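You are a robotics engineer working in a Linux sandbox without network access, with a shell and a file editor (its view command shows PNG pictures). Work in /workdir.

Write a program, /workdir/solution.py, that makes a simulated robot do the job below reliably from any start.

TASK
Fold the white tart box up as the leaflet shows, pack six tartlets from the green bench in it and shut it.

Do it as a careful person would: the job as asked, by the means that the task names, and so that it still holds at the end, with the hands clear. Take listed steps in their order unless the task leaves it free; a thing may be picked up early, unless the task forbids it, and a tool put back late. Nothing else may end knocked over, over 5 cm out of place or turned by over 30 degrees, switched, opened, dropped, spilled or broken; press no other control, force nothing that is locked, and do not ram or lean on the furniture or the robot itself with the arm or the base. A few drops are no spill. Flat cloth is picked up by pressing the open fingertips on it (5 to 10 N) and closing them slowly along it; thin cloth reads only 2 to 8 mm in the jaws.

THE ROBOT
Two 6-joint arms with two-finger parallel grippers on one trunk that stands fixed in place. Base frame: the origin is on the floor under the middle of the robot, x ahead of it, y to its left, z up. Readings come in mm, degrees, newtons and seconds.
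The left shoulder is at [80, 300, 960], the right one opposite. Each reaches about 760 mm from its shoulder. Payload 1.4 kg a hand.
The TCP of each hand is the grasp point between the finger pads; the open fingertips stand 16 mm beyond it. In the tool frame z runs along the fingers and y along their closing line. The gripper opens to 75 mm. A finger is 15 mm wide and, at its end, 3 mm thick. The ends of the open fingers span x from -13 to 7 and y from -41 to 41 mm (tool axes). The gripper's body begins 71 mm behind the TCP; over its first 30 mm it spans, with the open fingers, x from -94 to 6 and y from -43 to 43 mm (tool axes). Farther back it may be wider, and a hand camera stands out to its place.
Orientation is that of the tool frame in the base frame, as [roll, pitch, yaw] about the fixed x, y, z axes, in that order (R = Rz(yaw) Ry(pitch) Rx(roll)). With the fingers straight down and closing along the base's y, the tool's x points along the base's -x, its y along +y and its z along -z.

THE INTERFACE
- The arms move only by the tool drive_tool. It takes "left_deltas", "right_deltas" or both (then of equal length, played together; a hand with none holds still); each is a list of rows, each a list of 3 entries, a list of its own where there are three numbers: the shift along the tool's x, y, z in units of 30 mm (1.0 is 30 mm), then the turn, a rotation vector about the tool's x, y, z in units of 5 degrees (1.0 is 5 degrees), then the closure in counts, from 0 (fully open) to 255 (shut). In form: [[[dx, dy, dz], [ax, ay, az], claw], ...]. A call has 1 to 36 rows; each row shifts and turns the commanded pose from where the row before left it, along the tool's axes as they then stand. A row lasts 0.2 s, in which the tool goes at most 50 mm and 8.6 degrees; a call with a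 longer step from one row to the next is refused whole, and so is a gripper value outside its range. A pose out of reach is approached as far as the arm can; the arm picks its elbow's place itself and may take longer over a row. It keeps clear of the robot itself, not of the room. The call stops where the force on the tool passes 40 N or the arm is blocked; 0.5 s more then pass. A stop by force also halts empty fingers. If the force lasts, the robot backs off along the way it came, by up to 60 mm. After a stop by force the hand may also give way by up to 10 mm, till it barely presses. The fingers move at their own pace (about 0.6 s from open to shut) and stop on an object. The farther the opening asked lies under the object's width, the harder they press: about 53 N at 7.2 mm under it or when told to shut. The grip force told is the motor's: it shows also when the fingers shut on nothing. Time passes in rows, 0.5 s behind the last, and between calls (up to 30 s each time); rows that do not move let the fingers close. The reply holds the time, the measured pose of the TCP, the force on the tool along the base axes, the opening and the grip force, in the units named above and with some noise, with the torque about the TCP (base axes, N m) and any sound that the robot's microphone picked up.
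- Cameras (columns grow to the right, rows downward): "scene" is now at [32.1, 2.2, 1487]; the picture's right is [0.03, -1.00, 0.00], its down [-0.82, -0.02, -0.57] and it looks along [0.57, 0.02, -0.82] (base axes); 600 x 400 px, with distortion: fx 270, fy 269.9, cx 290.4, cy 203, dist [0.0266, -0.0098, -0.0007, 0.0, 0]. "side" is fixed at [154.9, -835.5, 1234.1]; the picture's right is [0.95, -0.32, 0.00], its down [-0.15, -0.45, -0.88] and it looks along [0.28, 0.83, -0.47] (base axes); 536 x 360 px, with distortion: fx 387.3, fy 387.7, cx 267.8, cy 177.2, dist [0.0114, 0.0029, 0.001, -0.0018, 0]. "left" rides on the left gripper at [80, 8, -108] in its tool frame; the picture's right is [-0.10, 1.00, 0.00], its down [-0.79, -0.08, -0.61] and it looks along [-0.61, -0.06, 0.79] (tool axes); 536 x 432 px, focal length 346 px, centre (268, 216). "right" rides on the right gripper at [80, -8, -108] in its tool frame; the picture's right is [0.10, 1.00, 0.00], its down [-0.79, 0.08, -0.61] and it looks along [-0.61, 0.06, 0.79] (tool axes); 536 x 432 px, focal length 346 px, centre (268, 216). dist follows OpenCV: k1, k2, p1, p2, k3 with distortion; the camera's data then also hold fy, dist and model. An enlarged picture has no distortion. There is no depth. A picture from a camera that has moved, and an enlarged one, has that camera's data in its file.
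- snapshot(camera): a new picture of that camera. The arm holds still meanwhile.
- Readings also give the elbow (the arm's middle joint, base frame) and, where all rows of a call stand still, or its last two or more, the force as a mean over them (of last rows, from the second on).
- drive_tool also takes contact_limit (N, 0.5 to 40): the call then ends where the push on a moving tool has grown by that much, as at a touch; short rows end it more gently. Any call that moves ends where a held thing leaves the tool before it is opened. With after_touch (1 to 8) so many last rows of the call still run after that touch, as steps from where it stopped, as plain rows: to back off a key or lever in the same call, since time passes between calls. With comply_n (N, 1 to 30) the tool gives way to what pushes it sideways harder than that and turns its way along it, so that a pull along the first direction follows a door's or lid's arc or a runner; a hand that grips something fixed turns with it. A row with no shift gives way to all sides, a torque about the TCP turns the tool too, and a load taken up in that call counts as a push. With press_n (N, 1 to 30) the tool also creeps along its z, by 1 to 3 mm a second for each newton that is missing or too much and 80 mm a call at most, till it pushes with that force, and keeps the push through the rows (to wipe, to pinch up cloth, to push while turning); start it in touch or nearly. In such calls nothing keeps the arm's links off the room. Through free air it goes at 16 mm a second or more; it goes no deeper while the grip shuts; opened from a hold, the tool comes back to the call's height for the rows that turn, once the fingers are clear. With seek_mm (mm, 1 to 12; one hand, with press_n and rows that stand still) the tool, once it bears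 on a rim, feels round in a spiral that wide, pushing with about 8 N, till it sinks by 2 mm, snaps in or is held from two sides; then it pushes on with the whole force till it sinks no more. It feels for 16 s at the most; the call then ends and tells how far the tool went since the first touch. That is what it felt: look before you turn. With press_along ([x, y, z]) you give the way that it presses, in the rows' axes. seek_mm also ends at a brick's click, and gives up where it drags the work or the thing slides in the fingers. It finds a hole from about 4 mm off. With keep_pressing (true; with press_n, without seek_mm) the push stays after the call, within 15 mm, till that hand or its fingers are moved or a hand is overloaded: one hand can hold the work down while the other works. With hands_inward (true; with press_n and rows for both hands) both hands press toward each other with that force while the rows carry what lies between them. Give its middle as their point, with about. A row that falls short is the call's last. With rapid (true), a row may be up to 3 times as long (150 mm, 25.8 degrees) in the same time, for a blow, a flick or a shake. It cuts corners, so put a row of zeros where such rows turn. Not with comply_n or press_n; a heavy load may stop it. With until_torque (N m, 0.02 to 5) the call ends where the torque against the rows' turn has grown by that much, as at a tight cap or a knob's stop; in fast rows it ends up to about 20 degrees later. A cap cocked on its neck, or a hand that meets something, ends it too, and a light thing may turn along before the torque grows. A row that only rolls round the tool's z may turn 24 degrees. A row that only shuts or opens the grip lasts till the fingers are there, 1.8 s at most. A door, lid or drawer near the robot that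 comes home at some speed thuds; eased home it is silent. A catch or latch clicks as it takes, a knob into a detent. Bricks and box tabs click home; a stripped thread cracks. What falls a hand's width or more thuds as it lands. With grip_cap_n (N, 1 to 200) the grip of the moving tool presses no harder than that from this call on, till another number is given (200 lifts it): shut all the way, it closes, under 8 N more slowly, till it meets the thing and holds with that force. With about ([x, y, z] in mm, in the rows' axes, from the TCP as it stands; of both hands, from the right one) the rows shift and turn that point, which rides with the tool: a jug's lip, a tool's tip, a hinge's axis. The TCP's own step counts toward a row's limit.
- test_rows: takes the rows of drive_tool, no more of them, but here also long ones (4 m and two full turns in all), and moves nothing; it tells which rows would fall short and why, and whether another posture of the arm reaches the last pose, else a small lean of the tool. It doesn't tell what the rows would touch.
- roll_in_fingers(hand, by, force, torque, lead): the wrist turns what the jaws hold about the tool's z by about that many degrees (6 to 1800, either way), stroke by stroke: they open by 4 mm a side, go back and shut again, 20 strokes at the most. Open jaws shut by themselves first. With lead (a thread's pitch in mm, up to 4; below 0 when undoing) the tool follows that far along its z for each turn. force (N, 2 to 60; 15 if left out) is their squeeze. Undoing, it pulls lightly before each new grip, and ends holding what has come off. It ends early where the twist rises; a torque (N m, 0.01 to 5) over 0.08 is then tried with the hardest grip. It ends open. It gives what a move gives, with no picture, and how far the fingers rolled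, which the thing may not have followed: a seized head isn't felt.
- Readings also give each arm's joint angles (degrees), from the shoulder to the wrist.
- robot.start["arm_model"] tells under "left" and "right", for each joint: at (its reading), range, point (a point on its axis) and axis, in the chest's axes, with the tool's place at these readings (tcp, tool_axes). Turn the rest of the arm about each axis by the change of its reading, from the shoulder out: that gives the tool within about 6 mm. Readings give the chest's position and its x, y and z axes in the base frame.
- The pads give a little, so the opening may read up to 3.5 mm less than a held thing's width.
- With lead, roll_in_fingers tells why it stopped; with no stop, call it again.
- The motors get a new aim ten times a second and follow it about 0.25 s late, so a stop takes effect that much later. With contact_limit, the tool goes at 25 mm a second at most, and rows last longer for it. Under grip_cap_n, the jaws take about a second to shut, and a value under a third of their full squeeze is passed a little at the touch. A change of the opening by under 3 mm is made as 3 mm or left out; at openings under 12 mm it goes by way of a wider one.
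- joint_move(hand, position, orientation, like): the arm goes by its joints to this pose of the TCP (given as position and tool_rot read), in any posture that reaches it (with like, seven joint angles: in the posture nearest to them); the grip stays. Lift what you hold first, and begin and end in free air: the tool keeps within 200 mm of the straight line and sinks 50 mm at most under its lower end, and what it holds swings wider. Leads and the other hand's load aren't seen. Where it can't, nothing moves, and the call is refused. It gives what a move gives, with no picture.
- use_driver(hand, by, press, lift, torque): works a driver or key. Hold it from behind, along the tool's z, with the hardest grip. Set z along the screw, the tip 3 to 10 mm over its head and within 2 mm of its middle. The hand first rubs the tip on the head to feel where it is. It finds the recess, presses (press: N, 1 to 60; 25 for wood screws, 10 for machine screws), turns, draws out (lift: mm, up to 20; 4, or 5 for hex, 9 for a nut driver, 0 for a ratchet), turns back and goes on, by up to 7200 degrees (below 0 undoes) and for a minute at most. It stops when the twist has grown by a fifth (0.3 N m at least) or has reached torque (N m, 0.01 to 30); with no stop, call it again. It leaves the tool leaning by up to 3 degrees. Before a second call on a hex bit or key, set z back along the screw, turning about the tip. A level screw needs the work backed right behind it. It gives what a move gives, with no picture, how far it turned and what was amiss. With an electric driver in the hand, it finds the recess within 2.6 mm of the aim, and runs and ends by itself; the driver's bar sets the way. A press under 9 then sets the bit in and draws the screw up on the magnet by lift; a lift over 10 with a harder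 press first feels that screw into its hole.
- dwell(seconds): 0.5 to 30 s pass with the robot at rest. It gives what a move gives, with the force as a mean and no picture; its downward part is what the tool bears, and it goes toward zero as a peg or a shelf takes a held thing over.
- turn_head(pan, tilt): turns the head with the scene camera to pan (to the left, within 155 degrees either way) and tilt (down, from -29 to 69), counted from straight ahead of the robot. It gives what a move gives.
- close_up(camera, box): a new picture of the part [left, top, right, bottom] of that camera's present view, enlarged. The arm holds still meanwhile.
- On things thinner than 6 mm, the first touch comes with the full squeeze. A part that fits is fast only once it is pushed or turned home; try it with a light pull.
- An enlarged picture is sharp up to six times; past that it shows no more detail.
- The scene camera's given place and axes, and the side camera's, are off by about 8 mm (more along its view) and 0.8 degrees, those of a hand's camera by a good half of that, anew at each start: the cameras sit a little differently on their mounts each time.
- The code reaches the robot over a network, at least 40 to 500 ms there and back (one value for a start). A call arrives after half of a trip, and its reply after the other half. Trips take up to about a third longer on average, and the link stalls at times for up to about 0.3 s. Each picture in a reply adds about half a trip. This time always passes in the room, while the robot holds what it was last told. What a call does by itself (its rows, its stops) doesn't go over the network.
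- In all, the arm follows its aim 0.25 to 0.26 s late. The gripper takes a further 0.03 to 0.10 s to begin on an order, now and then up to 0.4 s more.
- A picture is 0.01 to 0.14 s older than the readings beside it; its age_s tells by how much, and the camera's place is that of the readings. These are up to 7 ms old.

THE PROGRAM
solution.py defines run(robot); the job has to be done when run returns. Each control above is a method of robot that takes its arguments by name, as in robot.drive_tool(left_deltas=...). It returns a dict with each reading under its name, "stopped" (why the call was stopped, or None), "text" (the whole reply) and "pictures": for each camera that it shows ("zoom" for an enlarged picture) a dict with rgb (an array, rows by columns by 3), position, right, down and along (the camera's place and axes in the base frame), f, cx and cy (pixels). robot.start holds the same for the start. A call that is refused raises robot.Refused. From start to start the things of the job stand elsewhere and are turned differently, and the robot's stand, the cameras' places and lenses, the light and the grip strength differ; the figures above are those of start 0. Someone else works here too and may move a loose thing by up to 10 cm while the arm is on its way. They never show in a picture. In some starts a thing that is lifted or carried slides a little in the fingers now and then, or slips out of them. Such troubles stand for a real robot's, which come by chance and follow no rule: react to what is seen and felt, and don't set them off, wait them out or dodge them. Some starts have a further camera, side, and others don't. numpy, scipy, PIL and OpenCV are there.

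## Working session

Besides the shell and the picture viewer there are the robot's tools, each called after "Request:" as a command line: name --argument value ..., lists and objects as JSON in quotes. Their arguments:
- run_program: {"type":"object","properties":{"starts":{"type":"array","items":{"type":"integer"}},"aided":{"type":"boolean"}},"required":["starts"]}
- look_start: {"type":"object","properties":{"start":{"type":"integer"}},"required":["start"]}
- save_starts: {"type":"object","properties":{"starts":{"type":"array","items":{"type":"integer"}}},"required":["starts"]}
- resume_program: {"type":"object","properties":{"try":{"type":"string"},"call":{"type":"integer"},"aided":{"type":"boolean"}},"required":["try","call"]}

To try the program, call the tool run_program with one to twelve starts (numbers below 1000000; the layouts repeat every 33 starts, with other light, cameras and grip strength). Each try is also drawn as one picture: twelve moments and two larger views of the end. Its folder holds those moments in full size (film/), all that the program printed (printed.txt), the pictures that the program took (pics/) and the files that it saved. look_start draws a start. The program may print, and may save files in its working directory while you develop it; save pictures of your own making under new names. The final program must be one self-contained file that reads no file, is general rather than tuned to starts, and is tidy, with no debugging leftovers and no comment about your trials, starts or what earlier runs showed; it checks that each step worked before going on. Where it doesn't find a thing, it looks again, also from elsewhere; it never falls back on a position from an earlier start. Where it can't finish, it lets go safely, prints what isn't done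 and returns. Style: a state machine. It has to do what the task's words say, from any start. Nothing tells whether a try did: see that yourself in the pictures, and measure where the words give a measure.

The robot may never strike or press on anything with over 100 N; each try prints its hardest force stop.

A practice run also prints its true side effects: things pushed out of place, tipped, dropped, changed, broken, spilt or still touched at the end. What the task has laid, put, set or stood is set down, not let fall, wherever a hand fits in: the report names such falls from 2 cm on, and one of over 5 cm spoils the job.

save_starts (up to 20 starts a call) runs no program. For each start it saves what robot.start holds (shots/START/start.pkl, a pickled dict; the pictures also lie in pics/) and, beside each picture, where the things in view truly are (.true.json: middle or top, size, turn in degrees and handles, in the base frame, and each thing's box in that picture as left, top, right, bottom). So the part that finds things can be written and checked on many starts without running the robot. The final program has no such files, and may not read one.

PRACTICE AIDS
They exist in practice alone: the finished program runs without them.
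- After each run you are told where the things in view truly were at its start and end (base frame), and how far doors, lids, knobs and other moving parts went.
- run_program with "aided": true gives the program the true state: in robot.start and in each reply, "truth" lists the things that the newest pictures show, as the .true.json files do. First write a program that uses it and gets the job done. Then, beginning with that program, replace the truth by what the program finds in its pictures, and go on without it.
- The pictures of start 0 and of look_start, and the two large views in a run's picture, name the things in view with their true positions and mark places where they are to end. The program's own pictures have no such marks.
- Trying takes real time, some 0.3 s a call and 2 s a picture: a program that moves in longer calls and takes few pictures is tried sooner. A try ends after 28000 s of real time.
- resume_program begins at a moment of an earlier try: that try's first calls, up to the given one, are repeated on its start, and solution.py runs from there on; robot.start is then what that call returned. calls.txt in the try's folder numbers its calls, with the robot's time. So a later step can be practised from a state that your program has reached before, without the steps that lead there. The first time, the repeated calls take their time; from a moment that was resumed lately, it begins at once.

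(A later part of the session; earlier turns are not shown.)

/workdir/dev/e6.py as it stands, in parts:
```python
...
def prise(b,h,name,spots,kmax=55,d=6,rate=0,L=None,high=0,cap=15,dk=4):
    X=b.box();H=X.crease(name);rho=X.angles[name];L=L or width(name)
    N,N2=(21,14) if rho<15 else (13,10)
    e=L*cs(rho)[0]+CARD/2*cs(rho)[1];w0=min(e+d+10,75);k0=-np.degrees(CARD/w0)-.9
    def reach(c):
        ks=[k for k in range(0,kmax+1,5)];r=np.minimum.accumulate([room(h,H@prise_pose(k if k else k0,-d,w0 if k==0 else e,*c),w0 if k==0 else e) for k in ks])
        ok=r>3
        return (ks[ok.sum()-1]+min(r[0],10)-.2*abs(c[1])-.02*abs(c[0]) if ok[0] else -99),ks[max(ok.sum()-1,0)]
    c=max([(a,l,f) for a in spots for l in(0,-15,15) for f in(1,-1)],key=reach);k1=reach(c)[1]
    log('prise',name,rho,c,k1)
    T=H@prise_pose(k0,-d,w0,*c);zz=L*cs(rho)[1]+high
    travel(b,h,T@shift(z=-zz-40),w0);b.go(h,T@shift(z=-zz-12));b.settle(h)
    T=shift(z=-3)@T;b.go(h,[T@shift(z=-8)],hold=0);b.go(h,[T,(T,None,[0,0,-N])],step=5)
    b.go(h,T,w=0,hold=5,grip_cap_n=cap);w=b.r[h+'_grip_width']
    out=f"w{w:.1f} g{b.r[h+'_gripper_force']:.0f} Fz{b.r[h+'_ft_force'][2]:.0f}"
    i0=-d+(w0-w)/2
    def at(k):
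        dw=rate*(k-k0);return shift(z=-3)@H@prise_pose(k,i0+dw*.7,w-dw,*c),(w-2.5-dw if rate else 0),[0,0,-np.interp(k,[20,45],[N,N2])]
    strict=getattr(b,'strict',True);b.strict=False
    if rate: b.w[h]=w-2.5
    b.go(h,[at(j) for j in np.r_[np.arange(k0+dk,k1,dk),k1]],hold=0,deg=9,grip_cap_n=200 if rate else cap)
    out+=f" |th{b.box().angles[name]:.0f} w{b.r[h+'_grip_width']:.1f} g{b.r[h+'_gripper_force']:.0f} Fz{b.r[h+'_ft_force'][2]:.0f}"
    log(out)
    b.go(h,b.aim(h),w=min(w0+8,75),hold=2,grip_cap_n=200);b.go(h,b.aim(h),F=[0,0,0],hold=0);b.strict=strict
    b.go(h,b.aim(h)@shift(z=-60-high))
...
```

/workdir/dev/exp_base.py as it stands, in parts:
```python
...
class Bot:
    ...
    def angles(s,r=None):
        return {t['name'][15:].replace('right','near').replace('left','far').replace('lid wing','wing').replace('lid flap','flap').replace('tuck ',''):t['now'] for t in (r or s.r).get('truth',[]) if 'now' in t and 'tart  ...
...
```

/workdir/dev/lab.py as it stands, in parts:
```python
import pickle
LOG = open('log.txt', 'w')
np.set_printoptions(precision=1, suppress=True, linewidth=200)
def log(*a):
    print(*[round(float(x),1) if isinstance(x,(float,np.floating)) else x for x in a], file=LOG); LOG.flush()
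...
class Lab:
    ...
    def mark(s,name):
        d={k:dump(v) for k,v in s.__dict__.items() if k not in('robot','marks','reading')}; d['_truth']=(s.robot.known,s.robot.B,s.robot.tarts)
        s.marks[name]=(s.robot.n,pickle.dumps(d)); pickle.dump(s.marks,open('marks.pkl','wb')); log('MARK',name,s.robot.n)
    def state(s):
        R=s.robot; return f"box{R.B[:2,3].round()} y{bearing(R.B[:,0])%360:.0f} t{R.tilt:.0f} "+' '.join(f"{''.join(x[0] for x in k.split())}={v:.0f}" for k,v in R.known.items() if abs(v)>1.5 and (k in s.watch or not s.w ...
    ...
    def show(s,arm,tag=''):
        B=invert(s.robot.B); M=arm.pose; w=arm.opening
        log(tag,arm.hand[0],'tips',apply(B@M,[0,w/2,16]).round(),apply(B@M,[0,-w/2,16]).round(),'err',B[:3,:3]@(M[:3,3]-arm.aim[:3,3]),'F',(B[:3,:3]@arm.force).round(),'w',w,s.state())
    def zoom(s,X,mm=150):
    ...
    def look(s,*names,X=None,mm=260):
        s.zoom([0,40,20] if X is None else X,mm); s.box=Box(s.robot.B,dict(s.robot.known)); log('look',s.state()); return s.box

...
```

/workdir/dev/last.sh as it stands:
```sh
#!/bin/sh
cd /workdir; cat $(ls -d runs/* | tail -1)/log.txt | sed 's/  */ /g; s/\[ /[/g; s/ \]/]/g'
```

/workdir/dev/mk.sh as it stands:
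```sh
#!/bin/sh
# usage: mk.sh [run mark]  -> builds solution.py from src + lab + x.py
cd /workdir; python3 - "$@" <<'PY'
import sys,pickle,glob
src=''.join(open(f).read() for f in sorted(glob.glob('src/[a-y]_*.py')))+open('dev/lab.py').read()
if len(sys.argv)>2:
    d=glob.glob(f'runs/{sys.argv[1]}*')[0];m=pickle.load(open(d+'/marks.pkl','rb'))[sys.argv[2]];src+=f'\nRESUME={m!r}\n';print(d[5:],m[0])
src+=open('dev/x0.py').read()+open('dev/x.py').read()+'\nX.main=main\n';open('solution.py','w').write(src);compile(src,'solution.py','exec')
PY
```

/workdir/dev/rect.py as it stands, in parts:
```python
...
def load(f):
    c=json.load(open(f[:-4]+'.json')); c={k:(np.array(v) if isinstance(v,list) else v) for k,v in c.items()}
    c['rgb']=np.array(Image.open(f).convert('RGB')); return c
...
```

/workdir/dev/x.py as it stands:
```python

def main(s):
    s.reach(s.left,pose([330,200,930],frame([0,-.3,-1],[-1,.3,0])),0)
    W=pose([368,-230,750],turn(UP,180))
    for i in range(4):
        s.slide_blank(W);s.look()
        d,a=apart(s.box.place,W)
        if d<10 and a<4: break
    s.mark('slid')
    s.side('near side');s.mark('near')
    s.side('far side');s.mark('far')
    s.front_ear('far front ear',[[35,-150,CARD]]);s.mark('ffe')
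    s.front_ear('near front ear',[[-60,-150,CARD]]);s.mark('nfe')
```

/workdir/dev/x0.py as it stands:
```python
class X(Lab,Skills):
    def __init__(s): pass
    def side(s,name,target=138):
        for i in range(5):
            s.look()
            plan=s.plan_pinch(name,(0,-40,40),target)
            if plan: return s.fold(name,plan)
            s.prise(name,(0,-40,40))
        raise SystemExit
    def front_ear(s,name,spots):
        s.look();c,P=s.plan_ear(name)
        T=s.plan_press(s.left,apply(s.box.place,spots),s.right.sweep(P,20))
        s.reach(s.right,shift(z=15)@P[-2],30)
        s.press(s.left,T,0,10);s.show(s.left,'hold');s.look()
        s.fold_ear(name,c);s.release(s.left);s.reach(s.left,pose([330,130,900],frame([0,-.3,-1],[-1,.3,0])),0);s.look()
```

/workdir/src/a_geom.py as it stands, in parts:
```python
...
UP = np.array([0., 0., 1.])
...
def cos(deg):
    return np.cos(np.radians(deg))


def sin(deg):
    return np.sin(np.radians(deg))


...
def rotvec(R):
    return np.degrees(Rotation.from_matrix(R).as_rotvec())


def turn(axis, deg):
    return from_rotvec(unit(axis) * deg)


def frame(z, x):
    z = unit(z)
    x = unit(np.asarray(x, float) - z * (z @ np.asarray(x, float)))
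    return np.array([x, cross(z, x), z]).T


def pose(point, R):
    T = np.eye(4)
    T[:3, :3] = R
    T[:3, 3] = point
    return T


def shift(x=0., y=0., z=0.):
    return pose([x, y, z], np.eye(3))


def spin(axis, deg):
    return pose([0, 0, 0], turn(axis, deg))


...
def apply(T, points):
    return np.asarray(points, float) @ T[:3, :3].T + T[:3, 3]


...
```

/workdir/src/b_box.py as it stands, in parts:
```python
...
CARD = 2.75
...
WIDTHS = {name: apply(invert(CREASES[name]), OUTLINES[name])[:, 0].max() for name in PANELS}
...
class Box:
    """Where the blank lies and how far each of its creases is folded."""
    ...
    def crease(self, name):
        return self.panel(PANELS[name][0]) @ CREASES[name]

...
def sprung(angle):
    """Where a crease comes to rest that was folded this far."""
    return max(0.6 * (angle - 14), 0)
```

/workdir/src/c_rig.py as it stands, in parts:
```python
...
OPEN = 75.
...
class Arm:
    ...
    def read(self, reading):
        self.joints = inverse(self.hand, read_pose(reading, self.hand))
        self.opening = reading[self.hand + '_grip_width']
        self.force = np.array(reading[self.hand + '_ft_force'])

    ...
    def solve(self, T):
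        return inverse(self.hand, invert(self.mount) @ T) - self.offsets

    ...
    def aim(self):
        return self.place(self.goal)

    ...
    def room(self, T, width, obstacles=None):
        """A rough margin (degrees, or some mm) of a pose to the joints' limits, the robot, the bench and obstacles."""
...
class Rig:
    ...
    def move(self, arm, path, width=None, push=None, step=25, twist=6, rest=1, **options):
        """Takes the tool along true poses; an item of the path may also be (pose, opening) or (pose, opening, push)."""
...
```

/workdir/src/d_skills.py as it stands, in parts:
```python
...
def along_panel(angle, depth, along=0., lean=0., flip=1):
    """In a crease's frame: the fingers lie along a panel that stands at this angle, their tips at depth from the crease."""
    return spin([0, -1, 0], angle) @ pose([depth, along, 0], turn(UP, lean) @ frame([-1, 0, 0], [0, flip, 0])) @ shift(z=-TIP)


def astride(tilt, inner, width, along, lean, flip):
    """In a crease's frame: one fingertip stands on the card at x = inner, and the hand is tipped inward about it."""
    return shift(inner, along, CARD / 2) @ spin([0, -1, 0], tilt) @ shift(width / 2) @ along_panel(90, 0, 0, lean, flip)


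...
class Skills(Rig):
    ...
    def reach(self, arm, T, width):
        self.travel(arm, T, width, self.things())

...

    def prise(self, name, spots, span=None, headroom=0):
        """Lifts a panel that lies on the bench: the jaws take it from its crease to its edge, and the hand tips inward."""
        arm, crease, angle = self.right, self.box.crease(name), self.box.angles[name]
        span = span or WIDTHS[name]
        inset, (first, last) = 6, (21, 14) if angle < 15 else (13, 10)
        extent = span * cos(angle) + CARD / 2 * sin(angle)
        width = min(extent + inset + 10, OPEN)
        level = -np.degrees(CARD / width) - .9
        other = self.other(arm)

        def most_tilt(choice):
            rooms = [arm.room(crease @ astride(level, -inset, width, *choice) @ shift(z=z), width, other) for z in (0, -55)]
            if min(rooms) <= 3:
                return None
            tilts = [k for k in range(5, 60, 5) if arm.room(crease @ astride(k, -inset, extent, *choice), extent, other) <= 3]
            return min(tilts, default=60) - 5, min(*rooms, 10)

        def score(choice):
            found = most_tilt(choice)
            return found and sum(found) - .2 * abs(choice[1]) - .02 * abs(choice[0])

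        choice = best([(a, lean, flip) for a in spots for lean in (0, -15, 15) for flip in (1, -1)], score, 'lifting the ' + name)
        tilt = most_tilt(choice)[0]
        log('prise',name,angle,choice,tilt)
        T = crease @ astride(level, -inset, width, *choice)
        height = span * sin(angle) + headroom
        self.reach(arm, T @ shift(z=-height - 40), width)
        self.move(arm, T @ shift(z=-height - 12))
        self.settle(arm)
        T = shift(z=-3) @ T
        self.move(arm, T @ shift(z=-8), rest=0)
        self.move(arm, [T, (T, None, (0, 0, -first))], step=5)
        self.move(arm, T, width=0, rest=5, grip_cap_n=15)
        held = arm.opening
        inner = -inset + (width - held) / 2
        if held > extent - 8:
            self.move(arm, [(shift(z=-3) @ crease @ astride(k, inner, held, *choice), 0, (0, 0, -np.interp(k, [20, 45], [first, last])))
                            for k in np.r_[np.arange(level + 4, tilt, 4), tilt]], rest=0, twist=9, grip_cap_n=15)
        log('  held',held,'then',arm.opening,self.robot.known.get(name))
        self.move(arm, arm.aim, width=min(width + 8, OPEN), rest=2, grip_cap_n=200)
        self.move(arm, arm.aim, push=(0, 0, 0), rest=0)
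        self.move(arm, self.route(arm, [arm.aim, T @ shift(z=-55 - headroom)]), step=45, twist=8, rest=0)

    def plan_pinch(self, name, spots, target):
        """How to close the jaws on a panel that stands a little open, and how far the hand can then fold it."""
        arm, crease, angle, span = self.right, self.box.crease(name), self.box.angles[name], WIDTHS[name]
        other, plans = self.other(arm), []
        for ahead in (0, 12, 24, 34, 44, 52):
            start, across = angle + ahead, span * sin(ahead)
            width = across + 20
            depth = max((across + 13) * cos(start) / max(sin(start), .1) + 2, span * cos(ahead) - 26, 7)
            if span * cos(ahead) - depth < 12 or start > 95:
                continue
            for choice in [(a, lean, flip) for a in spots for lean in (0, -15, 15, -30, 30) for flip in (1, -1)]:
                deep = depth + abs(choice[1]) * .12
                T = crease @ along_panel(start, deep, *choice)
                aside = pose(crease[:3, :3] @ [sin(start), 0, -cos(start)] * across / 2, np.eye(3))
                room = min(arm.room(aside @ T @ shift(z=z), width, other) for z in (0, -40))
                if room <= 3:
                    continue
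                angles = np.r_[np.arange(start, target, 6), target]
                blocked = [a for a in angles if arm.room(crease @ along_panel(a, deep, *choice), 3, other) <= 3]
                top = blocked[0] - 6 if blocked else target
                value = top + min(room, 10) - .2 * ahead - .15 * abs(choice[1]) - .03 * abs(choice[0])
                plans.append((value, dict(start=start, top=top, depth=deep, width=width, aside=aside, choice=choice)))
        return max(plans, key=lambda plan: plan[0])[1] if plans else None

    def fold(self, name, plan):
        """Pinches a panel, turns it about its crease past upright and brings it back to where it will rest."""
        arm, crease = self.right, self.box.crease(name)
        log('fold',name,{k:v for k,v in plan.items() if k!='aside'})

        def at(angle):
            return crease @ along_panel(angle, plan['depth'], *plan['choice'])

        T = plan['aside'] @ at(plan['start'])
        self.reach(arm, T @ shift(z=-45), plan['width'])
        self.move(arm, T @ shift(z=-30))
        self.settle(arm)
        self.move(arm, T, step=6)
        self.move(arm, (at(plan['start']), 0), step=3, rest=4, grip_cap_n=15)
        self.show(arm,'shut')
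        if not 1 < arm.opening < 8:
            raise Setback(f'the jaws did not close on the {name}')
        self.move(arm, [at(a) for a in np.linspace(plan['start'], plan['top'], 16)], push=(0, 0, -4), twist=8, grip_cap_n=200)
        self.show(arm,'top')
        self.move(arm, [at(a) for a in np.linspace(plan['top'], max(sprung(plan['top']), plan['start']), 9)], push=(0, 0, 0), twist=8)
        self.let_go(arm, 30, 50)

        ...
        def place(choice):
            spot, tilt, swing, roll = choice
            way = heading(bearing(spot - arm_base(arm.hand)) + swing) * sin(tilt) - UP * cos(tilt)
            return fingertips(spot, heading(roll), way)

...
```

Request:
run_program --starts '[0]' --aided true

```text
start 0: the program ran to its end; ended at 64 s after 43 calls; force stops 0; side effects: tart box is still touched; picture: runs/036_start0/film.png
truly, at the start (base frame, mm): white tart box middle [441.0, -94.0, 751.0], turned 165.0 degrees; tartlet middle [388.0, 171.0, 760.0], turned -89.0 degrees; white tart box inside top [441.0, -96.0, 753.0], turned 165.0 degrees; tartlet middle [389.0, 295.0, 760.0], turned -41.0 degrees; tartlet middle [580.0, 150.0, 760.0], turned 87.0 degrees; tartlet middle [463.0, 152.0, 760.0], turned -25.0 degrees; tartlet middle [619.0, 256.0, 760.0], turned 123.0 degrees; tartlet middle [482.0, 294.0, 760.0], turned 22.0 degrees; white tart box right side middle [317.0, -60.0, 751.0], turned to 0.0 degrees (shut 90.0, open 0.0); white tart box right back ear middle [290.0, -160.0, 751.0], turned to 0.0 degrees (shut 90.0, open 0.0); white tart box right front ear middle [345.0, 41.0, 751.0], turned to -0.0 degrees (shut 90.0, open 0.0); white tart box back wall middle [414.0, -194.0, 751.0], turned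 to -0.0 degrees (shut 90.0, open 0.0); white tart box right lid wing middle [273.0, -261.0, 751.0], turned to 0.0 degrees (shut 90.0, open 0.0); white tart box front wall middle [468.0, 6.0, 751.0], turned to -0.0 degrees (shut 90.0, open 0.0); white tart box wall top middle [476.0, 33.0, 751.0], turned to -0.0 degrees (shut 90.0, open 0.0); white tart box inner wall middle [483.0, 59.0, 751.0], turned to -0.0 degrees (shut 90.0, open 0.0)
truly, at the end (base frame, mm): white tart box middle [362.0, -224.0, 779.0], turned 175.0 degrees; tartlet middle [388.0, 171.0, 760.0], turned -89.0 degrees; white tart box inside top [361.0, -226.0, 780.0], turned 175.0 degrees; tartlet middle [389.0, 295.0, 760.0], turned -41.0 degrees; tartlet middle [580.0, 150.0, 760.0], turned 87.0 degrees; tartlet middle [463.0, 152.0, 760.0], turned -25.0 degrees; tartlet middle [619.0, 256.0, 760.0], turned 123.0 degrees; tartlet middle [482.0, 294.0, 760.0], turned 22.0 degrees; white tart box right side middle [243.0, -213.0, 730.0], turned to 0.0 degrees (shut 90.0, open 0.0); white tart box right front ear middle [252.0, -109.0, 734.0], turned to 0.1 degrees (shut 90.0, open 0.0); white tart box right back ear middle [235.0, -316.0, 727.0], turned to 0.1 degrees (shut 90.0, open 0.0); white tart box front wall middle [370.0, -121.0, 782.0], turned to 0.0 degrees (shut 90.0, open 0.0); white tart box back wall middle [353.0, -328.0, 776.0], turned to -0.0 degrees (shut 90.0, open 0.0); white tart box wall top middle [372.0, -93.0, 783.0], turned to -0.0 degrees (shut 90.0, open 0.0); white tart box inner wall middle [374.0, -66.0, 784.0], turned to -0.0 degrees (shut 90.0, open 0.0); white tart box right lid wing middle [236.0, -419.0, 727.0], turned to -0.0 degrees (shut 90.0, open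 0.0)
truly, parts that move: white tart box right side turns from 90 (shut) to 0 (open) degrees: 0 at the start, 0 to 0 on the way, 0 at the end; white tart box right back ear turns from 90 (shut) to 0 (open) degrees: 0 at the start, 0 to 0.1 on the way, 0.1 at the end; white tart box right front ear turns from 90 (shut) to 0 (open) degrees: -0 at the start, -0 to 0.1 on the way, 0.1 at the end; white tart box back wall turns from 90 (shut) to 0 (open) degrees: -0 at the start, -0 to -0 on the way, -0 at the end; white tart box right lid wing turns from 90 (shut) to 0 (open) degrees: 0 at the start, 0 to 0 on the way, -0 at the end; white tart box front wall turns from 90 (shut) to 0 (open) degrees: -0 at the start, -0 to -0 on the way, 0 at the end; white tart box wall top turns from 90 (shut) to 0 (open) degrees: -0 at the start, -0 to -0 on the way, -0 at the end; white tart box inner wall turns from 90 (shut) to 0 (open) degrees: -0 at the start, -0 to -0 on the way, -0 at the end
```

```bash
cd /workdir; dev/last.sh
```

```text
slid r tips [-2. 24. 1.] [24. 94. 1.] err [-3.7 4.1 1.1] F [-6. -8. 9.] w 75.1 box[393. -179.] y169 t0 
look box[393. -180.] y169 t0 
slid r tips [-9. -15. 1.] [21. 54. 1.] err [0.1 1.7 1.1] F [-6. -8. 9.] w 75.1 box[376. -213.] y173 t0 
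look box[375. -213.] y173 t0 
slid r tips [-16. -26. 0.] [17. 41. 1.] err [-2.5 1.1 0.9] F [-6. -7. 8.] w 75.1 box[372. -224.] y175 t0 
look box[372. -225.] y175 t0 
slid r tips [-14. -32. 2.] [19. 35. 1.] err [-1.1 -3.6 1.8] F [-7. -6. 9.] w 74.7 box[372. -225.] y175 t0 
look box[372. -225.] y175 t0 
MARK slid 36
look box[372. -225.] y175 t0 
prise near side 0.0 (0, 0, 1) 55
 !! right hand out of reach, approached as far as the arm can: row 8 (row 8: the arm would meet the robot's body; short by 4.0 mm and 1.0 degrees)
FAILED Setback('a row fell short') ['main:785', 'side:768', 'prise:581', 'move:422', 'send:398']
```

```bash
cd /workdir
cat > dev/off.py <<'EOF'
import glob,sys
exec(''.join(open(f).read() for f in sorted(glob.glob('/workdir/src/[a-y]_*.py')))+open('/workdir/dev/lab.py').read().replace("open('log.txt', 'w')","sys.stdout"))
class FakeRobot: start=pickle.load(open('/workdir/shots/0/start.pkl','rb'))
def offline(cls=None):
    s=(cls or Skills)(FakeRobot);s.left.goal=s.left.solve(pose([300,350,950],frame([0,0,-1],[-1,0,0])));return s
EOF
cat > dev/t.py <<'EOF'
exec(open('/workdir/dev/off.py').read())
s=offline();a=s.right
for yaw in(180,165):
 for y0 in(-150,-230,-300,-360):
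  out=[]
  for xc in(240,265,290,315,345,380):
    H=Box(pose([xc+103.5,y0,750],turn(UP,yaw))).crease('near side');best_=(0,)
    for c in [(al,l,f) for al in(-45,0,45) for l in(0,-15,15,-30,30,-45,45) for f in(1,-1)]:
        top=0
        for ang in range(90,152,3):
            if a.room(H@along_panel(ang,20,*c),3)<=3: break
            top=ang
        if top>best_[0]: best_=(top,c)
    out.append(best_)
  print(yaw,y0,out)
EOF
python3 dev/t.py
```

```text
180 -150 [(150, (-45, 30, 1)), (147, (-45, 30, 1)), (141, (-45, 30, 1)), (138, (-45, 15, -1)), (135, (-45, 30, -1)), (132, (-45, 30, -1))]
180 -230 [(150, (-45, 30, 1)), (147, (-45, 15, -1)), (141, (-45, 15, -1)), (138, (-45, 15, -1)), (135, (-45, 30, -1)), (129, (-45, 30, -1))]
180 -300 [(147, (-45, 0, -1)), (144, (-45, 15, -1)), (141, (-45, 15, -1)), (135, (-45, 15, -1)), (132, (-45, 30, -1)), (126, (-45, 15, -1))]
180 -360 [(150, (45, -30, -1)), (147, (45, -15, 1)), (141, (0, -15, 1)), (138, (45, -15, 1)), (135, (45, -30, 1)), (129, (45, -30, 1))]
165 -150 [(150, (-45, 15, 1)), (150, (-45, 30, 1)), (150, (-45, 30, 1)), (147, (-45, 30, 1)), (141, (-45, 30, 1)), (138, (0, 30, 1))]
165 -230 [(150, (-45, 15, 1)), (150, (-45, 30, 1)), (147, (-45, 30, 1)), (144, (-45, 30, 1)), (138, (-45, 30, 1)), (135, (-45, 30, -1))]
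165 -300 [(150, (-45, 30, 1)), (147, (-45, 15, -1)), (144, (-45, 15, -1)), (141, (-45, 15, -1)), (135, (-45, 15, -1)), (135, (-45, 30, -1))]
165 -360 [(147, (-45, 15, -1)), (144, (-45, 15, -1)), (141, (-45, 15, -1)), (135, (-45, 15, -1)), (135, (-45, 30, -1)), (129, (-45, 30, -1))]
```

```bash
cd /workdir; python3 - <<'EOF'
s=open('src/d_skills.py').read()
s=s.replace('''            rooms = [arm.room(crease @ astride(level, -inset, width, *choice) @ shift(z=z), width, other) for z in (0, -55)]
''','''            T = crease @ astride(level, -inset, width, *choice)
            rooms = [arm.room(P, width, other) for P in (T, T @ shift(z=-55), shift(x=-14) @ T)]
''')
s=s.replace('''    def plan_pinch(self, name, spots, target):
        """How to close the jaws on a panel that stands a little open, and how far the hand can then fold it."""
        arm, crease, angle, span = self.right, self.box.crease(name), self.box.angles[name], WIDTHS[name]
''','''    def plan_pinch(self, name, spots, target, place):
        """How to close the jaws on a panel that stands a little open, and how far it can be folded with the box at place."""
        arm, crease, angle, span = self.right, self.box.crease(name), self.box.angles[name], WIDTHS[name]
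        moved = Box(place, self.box.angles).crease(name)
''')
s=s.replace("blocked = [a for a in angles if arm.room(crease @ along_panel(a, deep, *choice), 3, other) <= 3]","blocked = [a for a in angles if a >= 75 and arm.room(moved @ along_panel(a, deep, *choice), 3, other) <= 3]")
s=s.replace("top = blocked[0] - 6 if blocked else target\n","top = blocked[0] - 6 if blocked else target\n                if top < 90:\n                    continue\n")
s=s.replace("aside=aside, choice=choice)))","aside=aside, choice=choice, moved=moved)))")
s=s.replace("""        def at(angle):
            return crease @ along_panel(angle, plan['depth'], *plan['choice'])

        T = plan['aside'] @ at(plan['start'])""","""        def at(angle, hinge=plan['moved']):
            return hinge @ along_panel(angle, plan['depth'], *plan['choice'])

        T = plan['aside'] @ at(plan['start'], crease)""")
s=s.replace("self.move(arm, (at(plan['start']), 0), step=3","self.move(arm, (at(plan['start'], crease), 0), step=3")
s=s.replace("""        self.move(arm, [at(a) for a in np.linspace(plan['start'], plan['top'], 16)], push=(0, 0, -4), twist=8, grip_cap_n=200)
""","""        upright = max(plan['start'], 80)
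        self.move(arm, [at(a, crease) for a in np.linspace(plan['start'], upright, 6)] + [at(upright)], step=14, twist=5, grip_cap_n=200)
        self.move(arm, [at(a) for a in np.linspace(upright, plan['top'], 10)], twist=8)
""")
s=s.replace("if k!='aside'}","if k not in('aside','moved')}")
s=s.replace("max(sprung(plan['top']), plan['start']), 9)], push=(0, 0, 0), twist=8)","max(sprung(plan['top']), upright), 9)], twist=8)")
open('src/d_skills.py','w').write(s)
s=open('dev/x0.py').read()
s=s.replace("def side(s,name,target=138):","def side(s,name,W=None,target=138):").replace("(0,-40,40),target)","(0,-40,40),target,s.box.place if W is None else W)")
open('dev/x0.py','w').write(s)
open('dev/x.py','w').write('''
def main(s):
    s.reach(s.left,pose([330,200,930],frame([0,-.3,-1],[-1,.3,0])),0)
    W=pose([372,-230,750],turn(UP,180))
    s.side('near side',W);s.mark('near')
    s.side('far side',W);s.mark('far')
    s.front_ear('far front ear',[[35,-150,CARD]]);s.mark('ffe')
    s.front_ear('near front ear',[[-60,-150,CARD]]);s.mark('nfe')
''')
EOF
dev/mk.sh
```

```text
(no output)
```

Request:
run_program --starts '[0]' --aided true

```text
start 0: the program ran to its end; ended at 40 s after 20 calls; force stops 0; side effects: tart box right side is still touched; picture: runs/037_start0/film.png
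truly, at the start (base frame, mm): white tart box middle [441.0, -94.0, 751.0], turned 165.0 degrees; tartlet middle [388.0, 171.0, 760.0], turned -89.0 degrees; white tart box inside top [441.0, -96.0, 753.0], turned 165.0 degrees; tartlet middle [389.0, 295.0, 760.0], turned -41.0 degrees; tartlet middle [580.0, 150.0, 760.0], turned 87.0 degrees; tartlet middle [463.0, 152.0, 760.0], turned -25.0 degrees; tartlet middle [619.0, 256.0, 760.0], turned 123.0 degrees; tartlet middle [482.0, 294.0, 760.0], turned 22.0 degrees; white tart box right side middle [317.0, -60.0, 751.0], turned to 0.0 degrees (shut 90.0, open 0.0); white tart box right back ear middle [290.0, -160.0, 751.0], turned to 0.0 degrees (shut 90.0, open 0.0); white tart box right front ear middle [345.0, 41.0, 751.0], turned to -0.0 degrees (shut 90.0, open 0.0); white tart box back wall middle [414.0, -194.0, 751.0], turned to -0.0 degrees (shut 90.0, open 0.0); white tart box right lid wing middle [273.0, -261.0, 751.0], turned to 0.0 degrees (shut 90.0, open 0.0); white tart box front wall middle [468.0, 6.0, 751.0], turned to -0.0 degrees (shut 90.0, open 0.0); white tart box wall top middle [476.0, 33.0, 751.0], turned to -0.0 degrees (shut 90.0, open 0.0); white tart box inner wall middle [483.0, 59.0, 751.0], turned to -0.0 degrees (shut 90.0, open 0.0)
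truly, at the end (base frame, mm): white tart box middle [457.0, -100.0, 752.0], turned 164.0 degrees; tartlet middle [388.0, 171.0, 760.0], turned -89.0 degrees; white tart box inside top [457.0, -102.0, 754.0], turned 164.0 degrees; tartlet middle [389.0, 295.0, 760.0], turned -41.0 degrees; tartlet middle [580.0, 150.0, 760.0], turned 87.0 degrees; tartlet middle [463.0, 152.0, 760.0], turned -25.0 degrees; tartlet middle [619.0, 256.0, 760.0], turned 123.0 degrees; tartlet middle [482.0, 294.0, 760.0], turned 22.0 degrees; white tart box right side middle [336.0, -64.0, 763.0], turned to 23.8 degrees (shut 90.0, open 0.0); white tart box right back ear middle [307.0, -163.0, 763.0], turned to 0.0 degrees (shut 90.0, open 0.0); white tart box right front ear middle [366.0, 36.0, 763.0], turned to 0.0 degrees (shut 90.0, open 0.0); white tart box back wall middle [428.0, -200.0, 752.0], turned to -0.0 degrees (shut 90.0, open 0.0); white tart box front wall middle [486.0, -1.0, 752.0], turned to 0.0 degrees (shut 90.0, open 0.0); white tart box wall top middle [494.0, 26.0, 752.0], turned to -0.0 degrees (shut 90.0, open 0.0); white tart box right lid wing middle [286.0, -264.0, 753.0], turned to 0.0 degrees (shut 90.0, open 0.0); white tart box inner wall middle [502.0, 52.0, 752.0], turned to -0.0 degrees (shut 90.0, open 0.0)
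truly, parts that move: white tart box right side turns from 90 (shut) to 0 (open) degrees: 0 at the start, 0 to 55.7 on the way, 23.8 at the end; white tart box right back ear turns from 90 (shut) to 0 (open) degrees: 0 at the start, 0 to 0 on the way, 0 at the end; white tart box right front ear turns from 90 (shut) to 0 (open) degrees: -0 at the start, -0 to -0 on the way, 0 at the end; white tart box back wall turns from 90 (shut) to 0 (open) degrees: -0 at the start, -0 to 0.1 on the way, -0 at the end; white tart box right lid wing turns from 90 (shut) to 0 (open) degrees: 0 at the start, 0 to 0 on the way, 0 at the end; white tart box front wall turns from 90 (shut) to 0 (open) degrees: -0 at the start, -0 to -0 on the way, 0 at the end; white tart box wall top turns from 90 (shut) to 0 (open) degrees: -0 at the start, -0 to -0 on the way, -0 at the end; white tart box inner wall turns from 90 (shut) to 0 (open) degrees: -0 at the start, -0 to -0 on the way, -0 at the end
```

```bash
cd /workdir; dev/last.sh
```

```text
look box[441. -94.] y165 t0 
prise near side 0.0 (0, 15, 1) 50
 held 53.6 then 44.4 55.7
look box[442. -94.] y165 t0 ns=24
fold near side {'start': 47.8, 'top': 138, 'depth': np.float64(31.711664752367486), 'width': np.float64(39.76740085348389), 'choice': (0, 0, 1)}
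shut r tips [145. 1. 20.] [138. 1. 26.] err [0.7 0.4 -2.] F [1. -4. -4.] w 9.2 box[457. -100.] y164 t0 ns=24
FAILED Setback('the jaws did not close on the near side') ['main:786', 'side:773', 'fold:637']
```

```bash
cd /workdir
python3 - <<'EOF'
s=open('src/d_skills.py').read()
a=s.index("            depth = max((across + 13)");b=s.index("        return max(plans, key")
s=s[:a]+'''            first = max((across + 13) * cos(start) / max(sin(start), .1) + 2, span * cos(ahead) - 26, 7)
            last = first if ahead < 12 else np.clip((span * sin(angle) - 11) / sin(start), 8, first)
            if span * cos(ahead) - first < 10 or start > 95 or span * sin(angle) < 14:
                continue
            for choice in [(a, lean, flip) for a in spots for lean in (0, -15, 15, -30, 30) for flip in (1, -1)]:
                depth = last + abs(choice[1]) * .12
                entry = crease @ spin([0, -1, 0], start) @ shift(first - last, 0, -across / 2) @ along_panel(0, depth, *choice)
                room = min(arm.room(T, w, other) for T, w in
                           ((entry, width), (entry @ shift(z=-45), width), (crease @ along_panel(start, depth, *choice), 3)))
                if room <= 3:
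                    continue
                angles = np.r_[np.arange(80, target, 5), target]
                blocked = [a for a in angles if arm.room(moved @ along_panel(a, depth, *choice), 3, other) <= 3]
                top = blocked[0] - 5 if blocked else target
                if top >= 90:
                    value = top + min(room, 10) - .2 * ahead - .15 * abs(choice[1]) - .03 * abs(choice[0])
                    plans.append((value, dict(start=start, top=top, depth=depth, width=width, entry=entry, choice=choice, moved=moved)))
'''+s[b:]
s=s.replace("T = plan['aside'] @ at(plan['start'], crease)","T = plan['entry']").replace("('aside','moved')","('entry','moved')")
s=s.replace("self.move(arm, (at(plan['start'], crease), 0), step=3, rest=4, grip_cap_n=15)","self.move(arm, (at(plan['start'], crease), 0), step=2.5, rest=4)")
open('src/d_skills.py','w').write(s)
EOF
dev/mk.sh
```

```text
(no output)
```

Request:
run_program --starts '[0]' --aided true

```text
start 0: the program ran to its end; ended at 109 s after 47 calls; force stops 0; side effects: tart box is still touched; picture: runs/038_start0/film.png
truly, at the start (base frame, mm): white tart box middle [441.0, -94.0, 751.0], turned 165.0 degrees; tartlet middle [388.0, 171.0, 760.0], turned -89.0 degrees; white tart box inside top [441.0, -96.0, 753.0], turned 165.0 degrees; tartlet middle [389.0, 295.0, 760.0], turned -41.0 degrees; tartlet middle [580.0, 150.0, 760.0], turned 87.0 degrees; tartlet middle [463.0, 152.0, 760.0], turned -25.0 degrees; tartlet middle [619.0, 256.0, 760.0], turned 123.0 degrees; tartlet middle [482.0, 294.0, 760.0], turned 22.0 degrees; white tart box right side middle [317.0, -60.0, 751.0], turned to 0.0 degrees (shut 90.0, open 0.0); white tart box right back ear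 middle [290.0, -160.0, 751.0], turned to 0.0 degrees (shut 90.0, open 0.0); white tart box right front ear middle [345.0, 41.0, 751.0], turned to -0.0 degrees (shut 90.0, open 0.0); white tart box back wall middle [414.0, -194.0, 751.0], turned to -0.0 degrees (shut 90.0, open 0.0); white tart box right lid wing middle [273.0, -261.0, 751.0], turned to 0.0 degrees (shut 90.0, open 0.0); white tart box front wall middle [468.0, 6.0, 751.0], turned to -0.0 degrees (shut 90.0, open 0.0); white tart box wall top middle [476.0, 33.0, 751.0], turned to -0.0 degrees (shut 90.0, open 0.0); white tart box inner wall middle [483.0, 59.0, 751.0], turned to -0.0 degrees (shut 90.0, open 0.0)
truly, at the end (base frame, mm): white tart box middle [426.0, -210.0, 752.0], turned 179.0 degrees; tartlet middle [388.0, 171.0, 760.0], turned -89.0 degrees; white tart box inside top [426.0, -211.0, 753.0], turned 179.0 degrees; tartlet middle [389.0, 295.0, 760.0], turned -41.0 degrees; tartlet middle [580.0, 150.0, 760.0], turned 87.0 degrees; tartlet middle [463.0, 152.0, 760.0], turned -25.0 degrees; tartlet middle [619.0, 256.0, 760.0], turned 123.0 degrees; tartlet middle [482.0, 294.0, 760.0], turned 22.0 degrees; white tart box left side middle [551.0, -212.0, 764.0], turned to 29.6 degrees (shut 90.0, open 0.0); white tart box left front ear middle [553.0, -107.0, 764.0], turned to 0.0 degrees (shut 90.0, open 0.0); white tart box left back ear middle [549.0, -315.0, 764.0], turned to 0.0 degrees (shut 90.0, open 0.0); white tart box front wall middle [428.0, -106.0, 752.0], turned to 0.1 degrees (shut 90.0, open 0.0); white tart box back wall middle [424.0, -313.0, 751.0], turned to -0.0 degrees (shut 90.0, open 0.0); white tart box wall top middle [428.0, -78.0, 752.0], turned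 to -0.0 degrees (shut 90.0, open 0.0); white tart box inner wall middle [429.0, -51.0, 752.0], turned to 0.0 degrees (shut 90.0, open 0.0); white tart box left lid wing middle [540.0, -417.0, 752.0], turned to 0.1 degrees (shut 90.0, open 0.0)
truly, parts that move: white tart box right side turns from 90 (shut) to 0 (open) degrees: 0 at the start, 0 to 138.5 on the way, 72.4 at the end; white tart box right back ear turns from 90 (shut) to 0 (open) degrees: 0 at the start, -3.2 to 0 on the way, -1.1 at the end; white tart box right front ear turns from 90 (shut) to 0 (open) degrees: -0 at the start, -3.2 to -0 on the way, -1.1 at the end; white tart box back wall turns from 90 (shut) to 0 (open) degrees: -0 at the start, -0.7 to -0 on the way, -0 at the end; white tart box right lid wing turns from 90 (shut) to 0 (open) degrees: 0 at the start, 0 to 0 on the way, 0 at the end; white tart box front wall turns from 90 (shut) to 0 (open) degrees: -0 at the start, -0 to 0.4 on the way, 0.1 at the end; white tart box wall top turns from 90 (shut) to 0 (open) degrees: -0 at the start, -0 to -0 on the way, -0 at the end; white tart box inner wall turns from 90 (shut) to 0 (open) degrees: -0 at the start, -0 to -0 on the way, 0 at the end
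```

```bash
cd /workdir; dev/last.sh | sed 's/np.float64//g'
```

```text
look box[441. -94.] y165 t0 
prise near side 0.0 (0, 15, 1) 50
 held 52.9 then 44.4 54.6
look box[442. -94.] y165 t0 ns=23
fold near side {'start': 47.2, 'top': 138, 'depth': (11.10160182949496), 'width': (39.76740085348389), 'choice': (0, 0, 1)}
shut r tips [131. 2. 16.] [128. 2. 19.] err [-1.5 0.3 7.5] F [5. 2. 8.] w 4.8 box[462. -98.] y165 t0 ns=36
top r tips [81. 3. 23.] [80. 3. 22.] err [4.9 -2.1 13.2] F [7. 2. 8.] w 2.2 box[352. -225.] y180 t0 ns=138 nbe=-3 nfe=-3
MARK near 25
look box[371. -223.] y178 t0 ns=73
prise far side 0.0 (0, 0, -1) 55
 held 49.6 then 10.7 6.4
look box[426. -210.] y180 t0 ns=72 fs=6
prise far side 6.5 (0, 0, 1) 55
 held 47.7 then 44.8 63.9
FAILED Setback('stopped in row 3 (right hand): the arm was blocked (hand on something outside); the commanded pose is now the measured one') ['main:787', 'side:774', 'prise:590', 'move:422', 'send:398']
```

```bash
cd /workdir; python3 - <<'EOF'
s=open('src/d_skills.py').read()
s=s.replace("def prise(self, name, spots, span=None, headroom=0):","def prise(self, name, spots, span=None, headroom=0, inset=6, dk=4, kmax=55, margin=10, cap=15):")
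s=s.replace("inset, (first, last) = 6, (21, 14) if angle < 15 else (13, 10)","first, last = (21, 14) if angle < 15 else (13, 10)")
s=s.replace("extent + inset + 10","extent + inset + margin").replace("range(5, 60, 5)","range(5, kmax + 5, 5)").replace("default=60) - 5","default=kmax + 5) - 5")
s=s.replace("np.arange(level + 4, tilt, 4)","np.arange(level + dk, tilt, dk)").replace("grip_cap_n=15","grip_cap_n=cap")
s=s.replace("""        self.move(arm, arm.aim, width=min(width + 8, OPEN), rest=2, grip_cap_n=200)
        self.move(arm, arm.aim, push=(0, 0, 0), rest=0)
""","""        self.move(arm, (shift(z=6) @ arm.aim, min(held + 14, OPEN), (0, 0, 0)), rest=1, grip_cap_n=200)
""")
s=s.replace("log('  held',held,'then',arm.opening,self.robot.known.get(name))","log('  held',held,'then',arm.opening,self.robot.known.get(name),self.robot.B[:2,3]-self.box.place[:2,3])")
open('src/d_skills.py','w').write(s)
open('dev/x.py','w').write('''
def main(s):
    s.watch=('x',)
    for name,sp in(('far side',(0,)),('far wing',(0,)),('flap',(0,)),('inner wall',(0,))):
        s.look();s.prise(name,sp,inset=11,margin=8,dk=6)
    s.watch=();s.look()
''')
EOF
dev/mk.sh 038 near
```

```text
038_start0 25
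```

Request:
resume_program --try "038_start0" --call 25 --aided true

```text
start 0: the program ran to its end; ended at 156 s after 45 calls; force stops 0; side effects: none; picture: runs/039_start0/film.png
truly, at the start (base frame, mm): white tart box middle [441.0, -94.0, 751.0], turned 165.0 degrees; tartlet middle [388.0, 171.0, 760.0], turned -89.0 degrees; white tart box inside top [441.0, -96.0, 753.0], turned 165.0 degrees; tartlet middle [389.0, 295.0, 760.0], turned -41.0 degrees; tartlet middle [580.0, 150.0, 760.0], turned 87.0 degrees; tartlet middle [463.0, 152.0, 760.0], turned -25.0 degrees; tartlet middle [619.0, 256.0, 760.0], turned 123.0 degrees; tartlet middle [482.0, 294.0, 760.0], turned 22.0 degrees; white tart box right side middle [317.0, -60.0, 751.0], turned to 0.0 degrees (shut 90.0, open 0.0); white tart box right back ear middle [290.0, -160.0, 751.0], turned to 0.0 degrees (shut 90.0, open 0.0); white tart box right front ear middle [345.0, 41.0, 751.0], turned to -0.0 degrees (shut 90.0, open 0.0); white tart box back wall middle [414.0, -194.0, 751.0], turned to -0.0 degrees (shut 90.0, open 0.0); white tart box right lid wing middle [273.0, -261.0, 751.0], turned to 0.0 degrees (shut 90.0, open 0.0); white tart box front wall middle [468.0, 6.0, 751.0], turned to -0.0 degrees (shut 90.0, open 0.0); white tart box wall top middle [476.0, 33.0, 751.0], turned to -0.0 degrees (shut 90.0, open 0.0); white tart box inner wall middle [483.0, 59.0, 751.0], turned to -0.0 degrees (shut 90.0, open 0.0)
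truly, at the end (base frame, mm): white tart box middle [459.0, -252.0, 752.0], turned -166.0 degrees; tartlet middle [388.0, 171.0, 760.0], turned -89.0 degrees; white tart box inside top [460.0, -254.0, 753.0], turned -166.0 degrees; tartlet middle [389.0, 295.0, 760.0], turned -41.0 degrees; tartlet middle [580.0, 150.0, 760.0], turned 87.0 degrees; tartlet middle [463.0, 152.0, 760.0], turned -25.0 degrees; tartlet middle [619.0, 256.0, 760.0], turned 123.0 degrees; tartlet middle [482.0, 294.0, 760.0], turned 22.0 degrees; white tart box inner wall middle [422.0, -99.0, 761.0], turned to 17.6 degrees (shut 90.0, open 0.0); white tart box wall top middle [428.0, -124.0, 752.0], turned to 4.3 degrees (shut 90.0, open 0.0); white tart box front wall middle [435.0, -151.0, 752.0], turned to -0.7 degrees (shut 90.0, open 0.0); white tart box right front ear middle [326.0, -177.0, 775.0], turned to -1.0 degrees (shut 90.0, open 0.0); white tart box left front ear middle [559.0, -120.0, 755.0], turned to 0.0 degrees (shut 90.0, open 0.0); white tart box right side middle [351.0, -279.0, 775.0], turned to 72.3 degrees (shut 90.0, open 0.0); white tart box left side middle [584.0, -222.0, 755.0], turned to 7.7 degrees (shut 90.0, open 0.0); white tart box back wall middle [484.0, -353.0, 752.0], turned to 0.1 degrees (shut 90.0, open 0.0)
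truly, parts that move: white tart box right side turns from 90 (shut) to 0 (open) degrees: 0 at the start, 0 to 138.5 on the way, 72.3 at the end; white tart box right back ear turns from 90 (shut) to 0 (open) degrees: 0 at the start, -3.2 to 0 on the way, -1 at the end; white tart box right front ear turns from 90 (shut) to 0 (open) degrees: -0 at the start, -3.2 to -0 on the way, -1 at the end; white tart box back wall turns from 90 (shut) to 0 (open) degrees: -0 at the start, -0.7 to 0.1 on the way, 0.1 at the end; white tart box right lid wing turns from 90 (shut) to 0 (open) degrees: 0 at the start, 0 to 0 on the way, 0 at the end; white tart box front wall turns from 90 (shut) to 0 (open) degrees: -0 at the start, -0.8 to 0.4 on the way, -0.7 at the end; white tart box wall top turns from 90 (shut) to 0 (open) degrees: -0 at the start, -0 to 19.5 on the way, 4.3 at the end; white tart box inner wall turns from 90 (shut) to 0 (open) degrees: -0 at the start, -0.1 to 41.2 on the way, 17.6 at the end
```

```bash
cd /workdir; dev/last.sh | sed 's/np.float64//g'
```

```text
look box[371. -223.] y178 t0 
prise far side 0.0 (0, 0, -1) 55
 held 54.8 then 9.6 7.7 [1. -1.]
look box[422. -215.] y180 t0 
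prise far wing 0.0 (0, 0, -1) 55
 held 45.9 then 17.8 5.7 [-3. 0.]
look box[452. -246.] y189 t0 
prise flap 0.1 (0, -15, -1) 55
 held 49.2 then 15.5 22.2 [0. 0.]
look box[461. -257.] y193 t0 
prise inner wall 0.0 (0, 0, 1) 55
 held 54.4 then 46.6 41.2 [-1. 4.]
look box[459. -252.] y194 t0 ns=72 wt=4 iw=18 fs=8 fw=5 f=22
```

```bash
cd /workdir; python3 - <<'EOF'
s=open('src/d_skills.py').read()
s=s.replace("""        self.move(arm, (shift(z=6) @ arm.aim, min(held + 14, OPEN), (0, 0, 0)), rest=1, grip_cap_n=200)
""","""        self.show(arm,'  tilted')
        self.move(arm, [(shift(z=6) @ arm.aim, arm.opening, (0, 0, 0)), (shift(z=10) @ arm.aim, min(arm.opening + 16, OPEN))], rest=1, grip_cap_n=200)
""")
s=s.replace("        held = arm.opening\n","        held = arm.opening\n        self.show(arm,'  held')\n")
s=s.replace("log('  held',held,'then',arm.opening,self.robot.known.get(name),self.robot.B[:2,3]-self.box.place[:2,3])\n        ","")
s=s.replace("for flip in (1, -1)], score, 'lifting","for flip in flips], score, 'lifting").replace("margin=10, cap=15):","margin=10, cap=15, flips=(1,-1)):")
open('src/d_skills.py','w').write(s)
s=open('dev/lab.py').read()
s=s.replace("apply(B@M,[0,w/2,16]).round(),apply(B@M,[0,-w/2,16]).round()","apply(B@M,[0,w/2,16]),apply(B@M,[0,-w/2,16])").replace("'w',w,s.state())","'w',w,'g',round(s.reading[arm.hand+'_gripper_force']),'tilt',rotvec(B[:3,:3]@M[:3,:3]@arm.aim[:3,:3].T@B[:3,:3].T),s.state())")
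open('dev/lab.py','w').write(s)
open('dev/x.py','w').write('''
def main(s):
    s.watch=('far side',)
    for kw in(dict(kmax=10,flips=(1,)),dict(kmax=10,flips=(-1,)),dict(kmax=20,flips=(1,)),dict(kmax=30,flips=(1,))):
        s.look();s.prise('far side',(0,),inset=9,margin=8,dk=5,**kw)
    s.look()
''')
EOF
dev/mk.sh 038 near
```

```text
038_start0 25
```

Request:
resume_program --try "038_start0" --call 25 --aided true

```text
start 0: the program ran to its end; ended at 158 s after 45 calls; force stops 0; side effects: none; picture: runs/040_start0/film.png
truly, at the start (base frame, mm): white tart box middle [441.0, -94.0, 751.0], turned 165.0 degrees; tartlet middle [388.0, 171.0, 760.0], turned -89.0 degrees; white tart box inside top [441.0, -96.0, 753.0], turned 165.0 degrees; tartlet middle [389.0, 295.0, 760.0], turned -41.0 degrees; tartlet middle [580.0, 150.0, 760.0], turned 87.0 degrees; tartlet middle [463.0, 152.0, 760.0], turned -25.0 degrees; tartlet middle [619.0, 256.0, 760.0], turned 123.0 degrees; tartlet middle [482.0, 294.0, 760.0], turned 22.0 degrees; white tart box right side middle [317.0, -60.0, 751.0], turned to 0.0 degrees (shut 90.0, open 0.0); white tart box right back ear middle [290.0, -160.0, 751.0], turned to 0.0 degrees (shut 90.0, open 0.0); white tart box right front ear middle [345.0, 41.0, 751.0], turned to -0.0 degrees (shut 90.0, open 0.0); white tart box back wall middle [414.0, -194.0, 751.0], turned to -0.0 degrees (shut 90.0, open 0.0); white tart box right lid wing middle [273.0, -261.0, 751.0], turned to 0.0 degrees (shut 90.0, open 0.0); white tart box front wall middle [468.0, 6.0, 751.0], turned to -0.0 degrees (shut 90.0, open 0.0); white tart box wall top middle [476.0, 33.0, 751.0], turned to -0.0 degrees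 (shut 90.0, open 0.0); white tart box inner wall middle [483.0, 59.0, 751.0], turned to -0.0 degrees (shut 90.0, open 0.0)
truly, at the end (base frame, mm): white tart box middle [365.0, -224.0, 752.0], turned 177.0 degrees; tartlet middle [388.0, 171.0, 760.0], turned -89.0 degrees; white tart box inside top [365.0, -226.0, 753.0], turned 177.0 degrees; tartlet middle [389.0, 295.0, 760.0], turned -41.0 degrees; tartlet middle [580.0, 150.0, 760.0], turned 87.0 degrees; tartlet middle [463.0, 152.0, 760.0], turned -25.0 degrees; tartlet middle [619.0, 256.0, 760.0], turned 123.0 degrees; tartlet middle [482.0, 294.0, 760.0], turned 22.0 degrees; white tart box left side middle [493.0, -230.0, 753.0], turned to 2.8 degrees (shut 90.0, open 0.0); white tart box left front ear middle [498.0, -125.0, 753.0], turned to 0.0 degrees (shut 90.0, open 0.0); white tart box left back ear middle [488.0, -333.0, 753.0], turned to 0.0 degrees (shut 90.0, open 0.0); white tart box front wall middle [370.0, -120.0, 752.0], turned to 0.1 degrees (shut 90.0, open 0.0); white tart box back wall middle [360.0, -328.0, 752.0], turned to 0.0 degrees (shut 90.0, open 0.0); white tart box wall top middle [371.0, -93.0, 752.0], turned to -0.0 degrees (shut 90.0, open 0.0); white tart box inner wall middle [372.0, -65.0, 752.0], turned to -0.0 degrees (shut 90.0, open 0.0); white tart box left lid wing middle [473.0, -435.0, 752.0], turned to 0.0 degrees (shut 90.0, open 0.0)
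truly, parts that move: white tart box right side turns from 90 (shut) to 0 (open) degrees: 0 at the start, 0 to 73.3 on the way, 72.9 at the end; white tart box right back ear turns from 90 (shut) to 0 (open) degrees: 0 at the start, -1.1 to 0 on the way, -1.1 at the end; white tart box right front ear turns from 90 (shut) to 0 (open) degrees: -0 at the start, -1.1 to -0 on the way, -1.1 at the end; white tart box back wall turns from 90 (shut) to 0 (open) degrees: -0 at the start, -0 to -0 on the way, 0 at the end; white tart box right lid wing turns from 90 (shut) to 0 (open) degrees: 0 at the start, 0 to 0 on the way, 0 at the end; white tart box front wall turns from 90 (shut) to 0 (open) degrees: -0 at the start, -0 to 0.1 on the way, 0.1 at the end; white tart box wall top turns from 90 (shut) to 0 (open) degrees: -0 at the start, -0 to -0 on the way, -0 at the end; white tart box inner wall turns from 90 (shut) to 0 (open) degrees: -0 at the start, -0 to -0 on the way, -0 at the end
```

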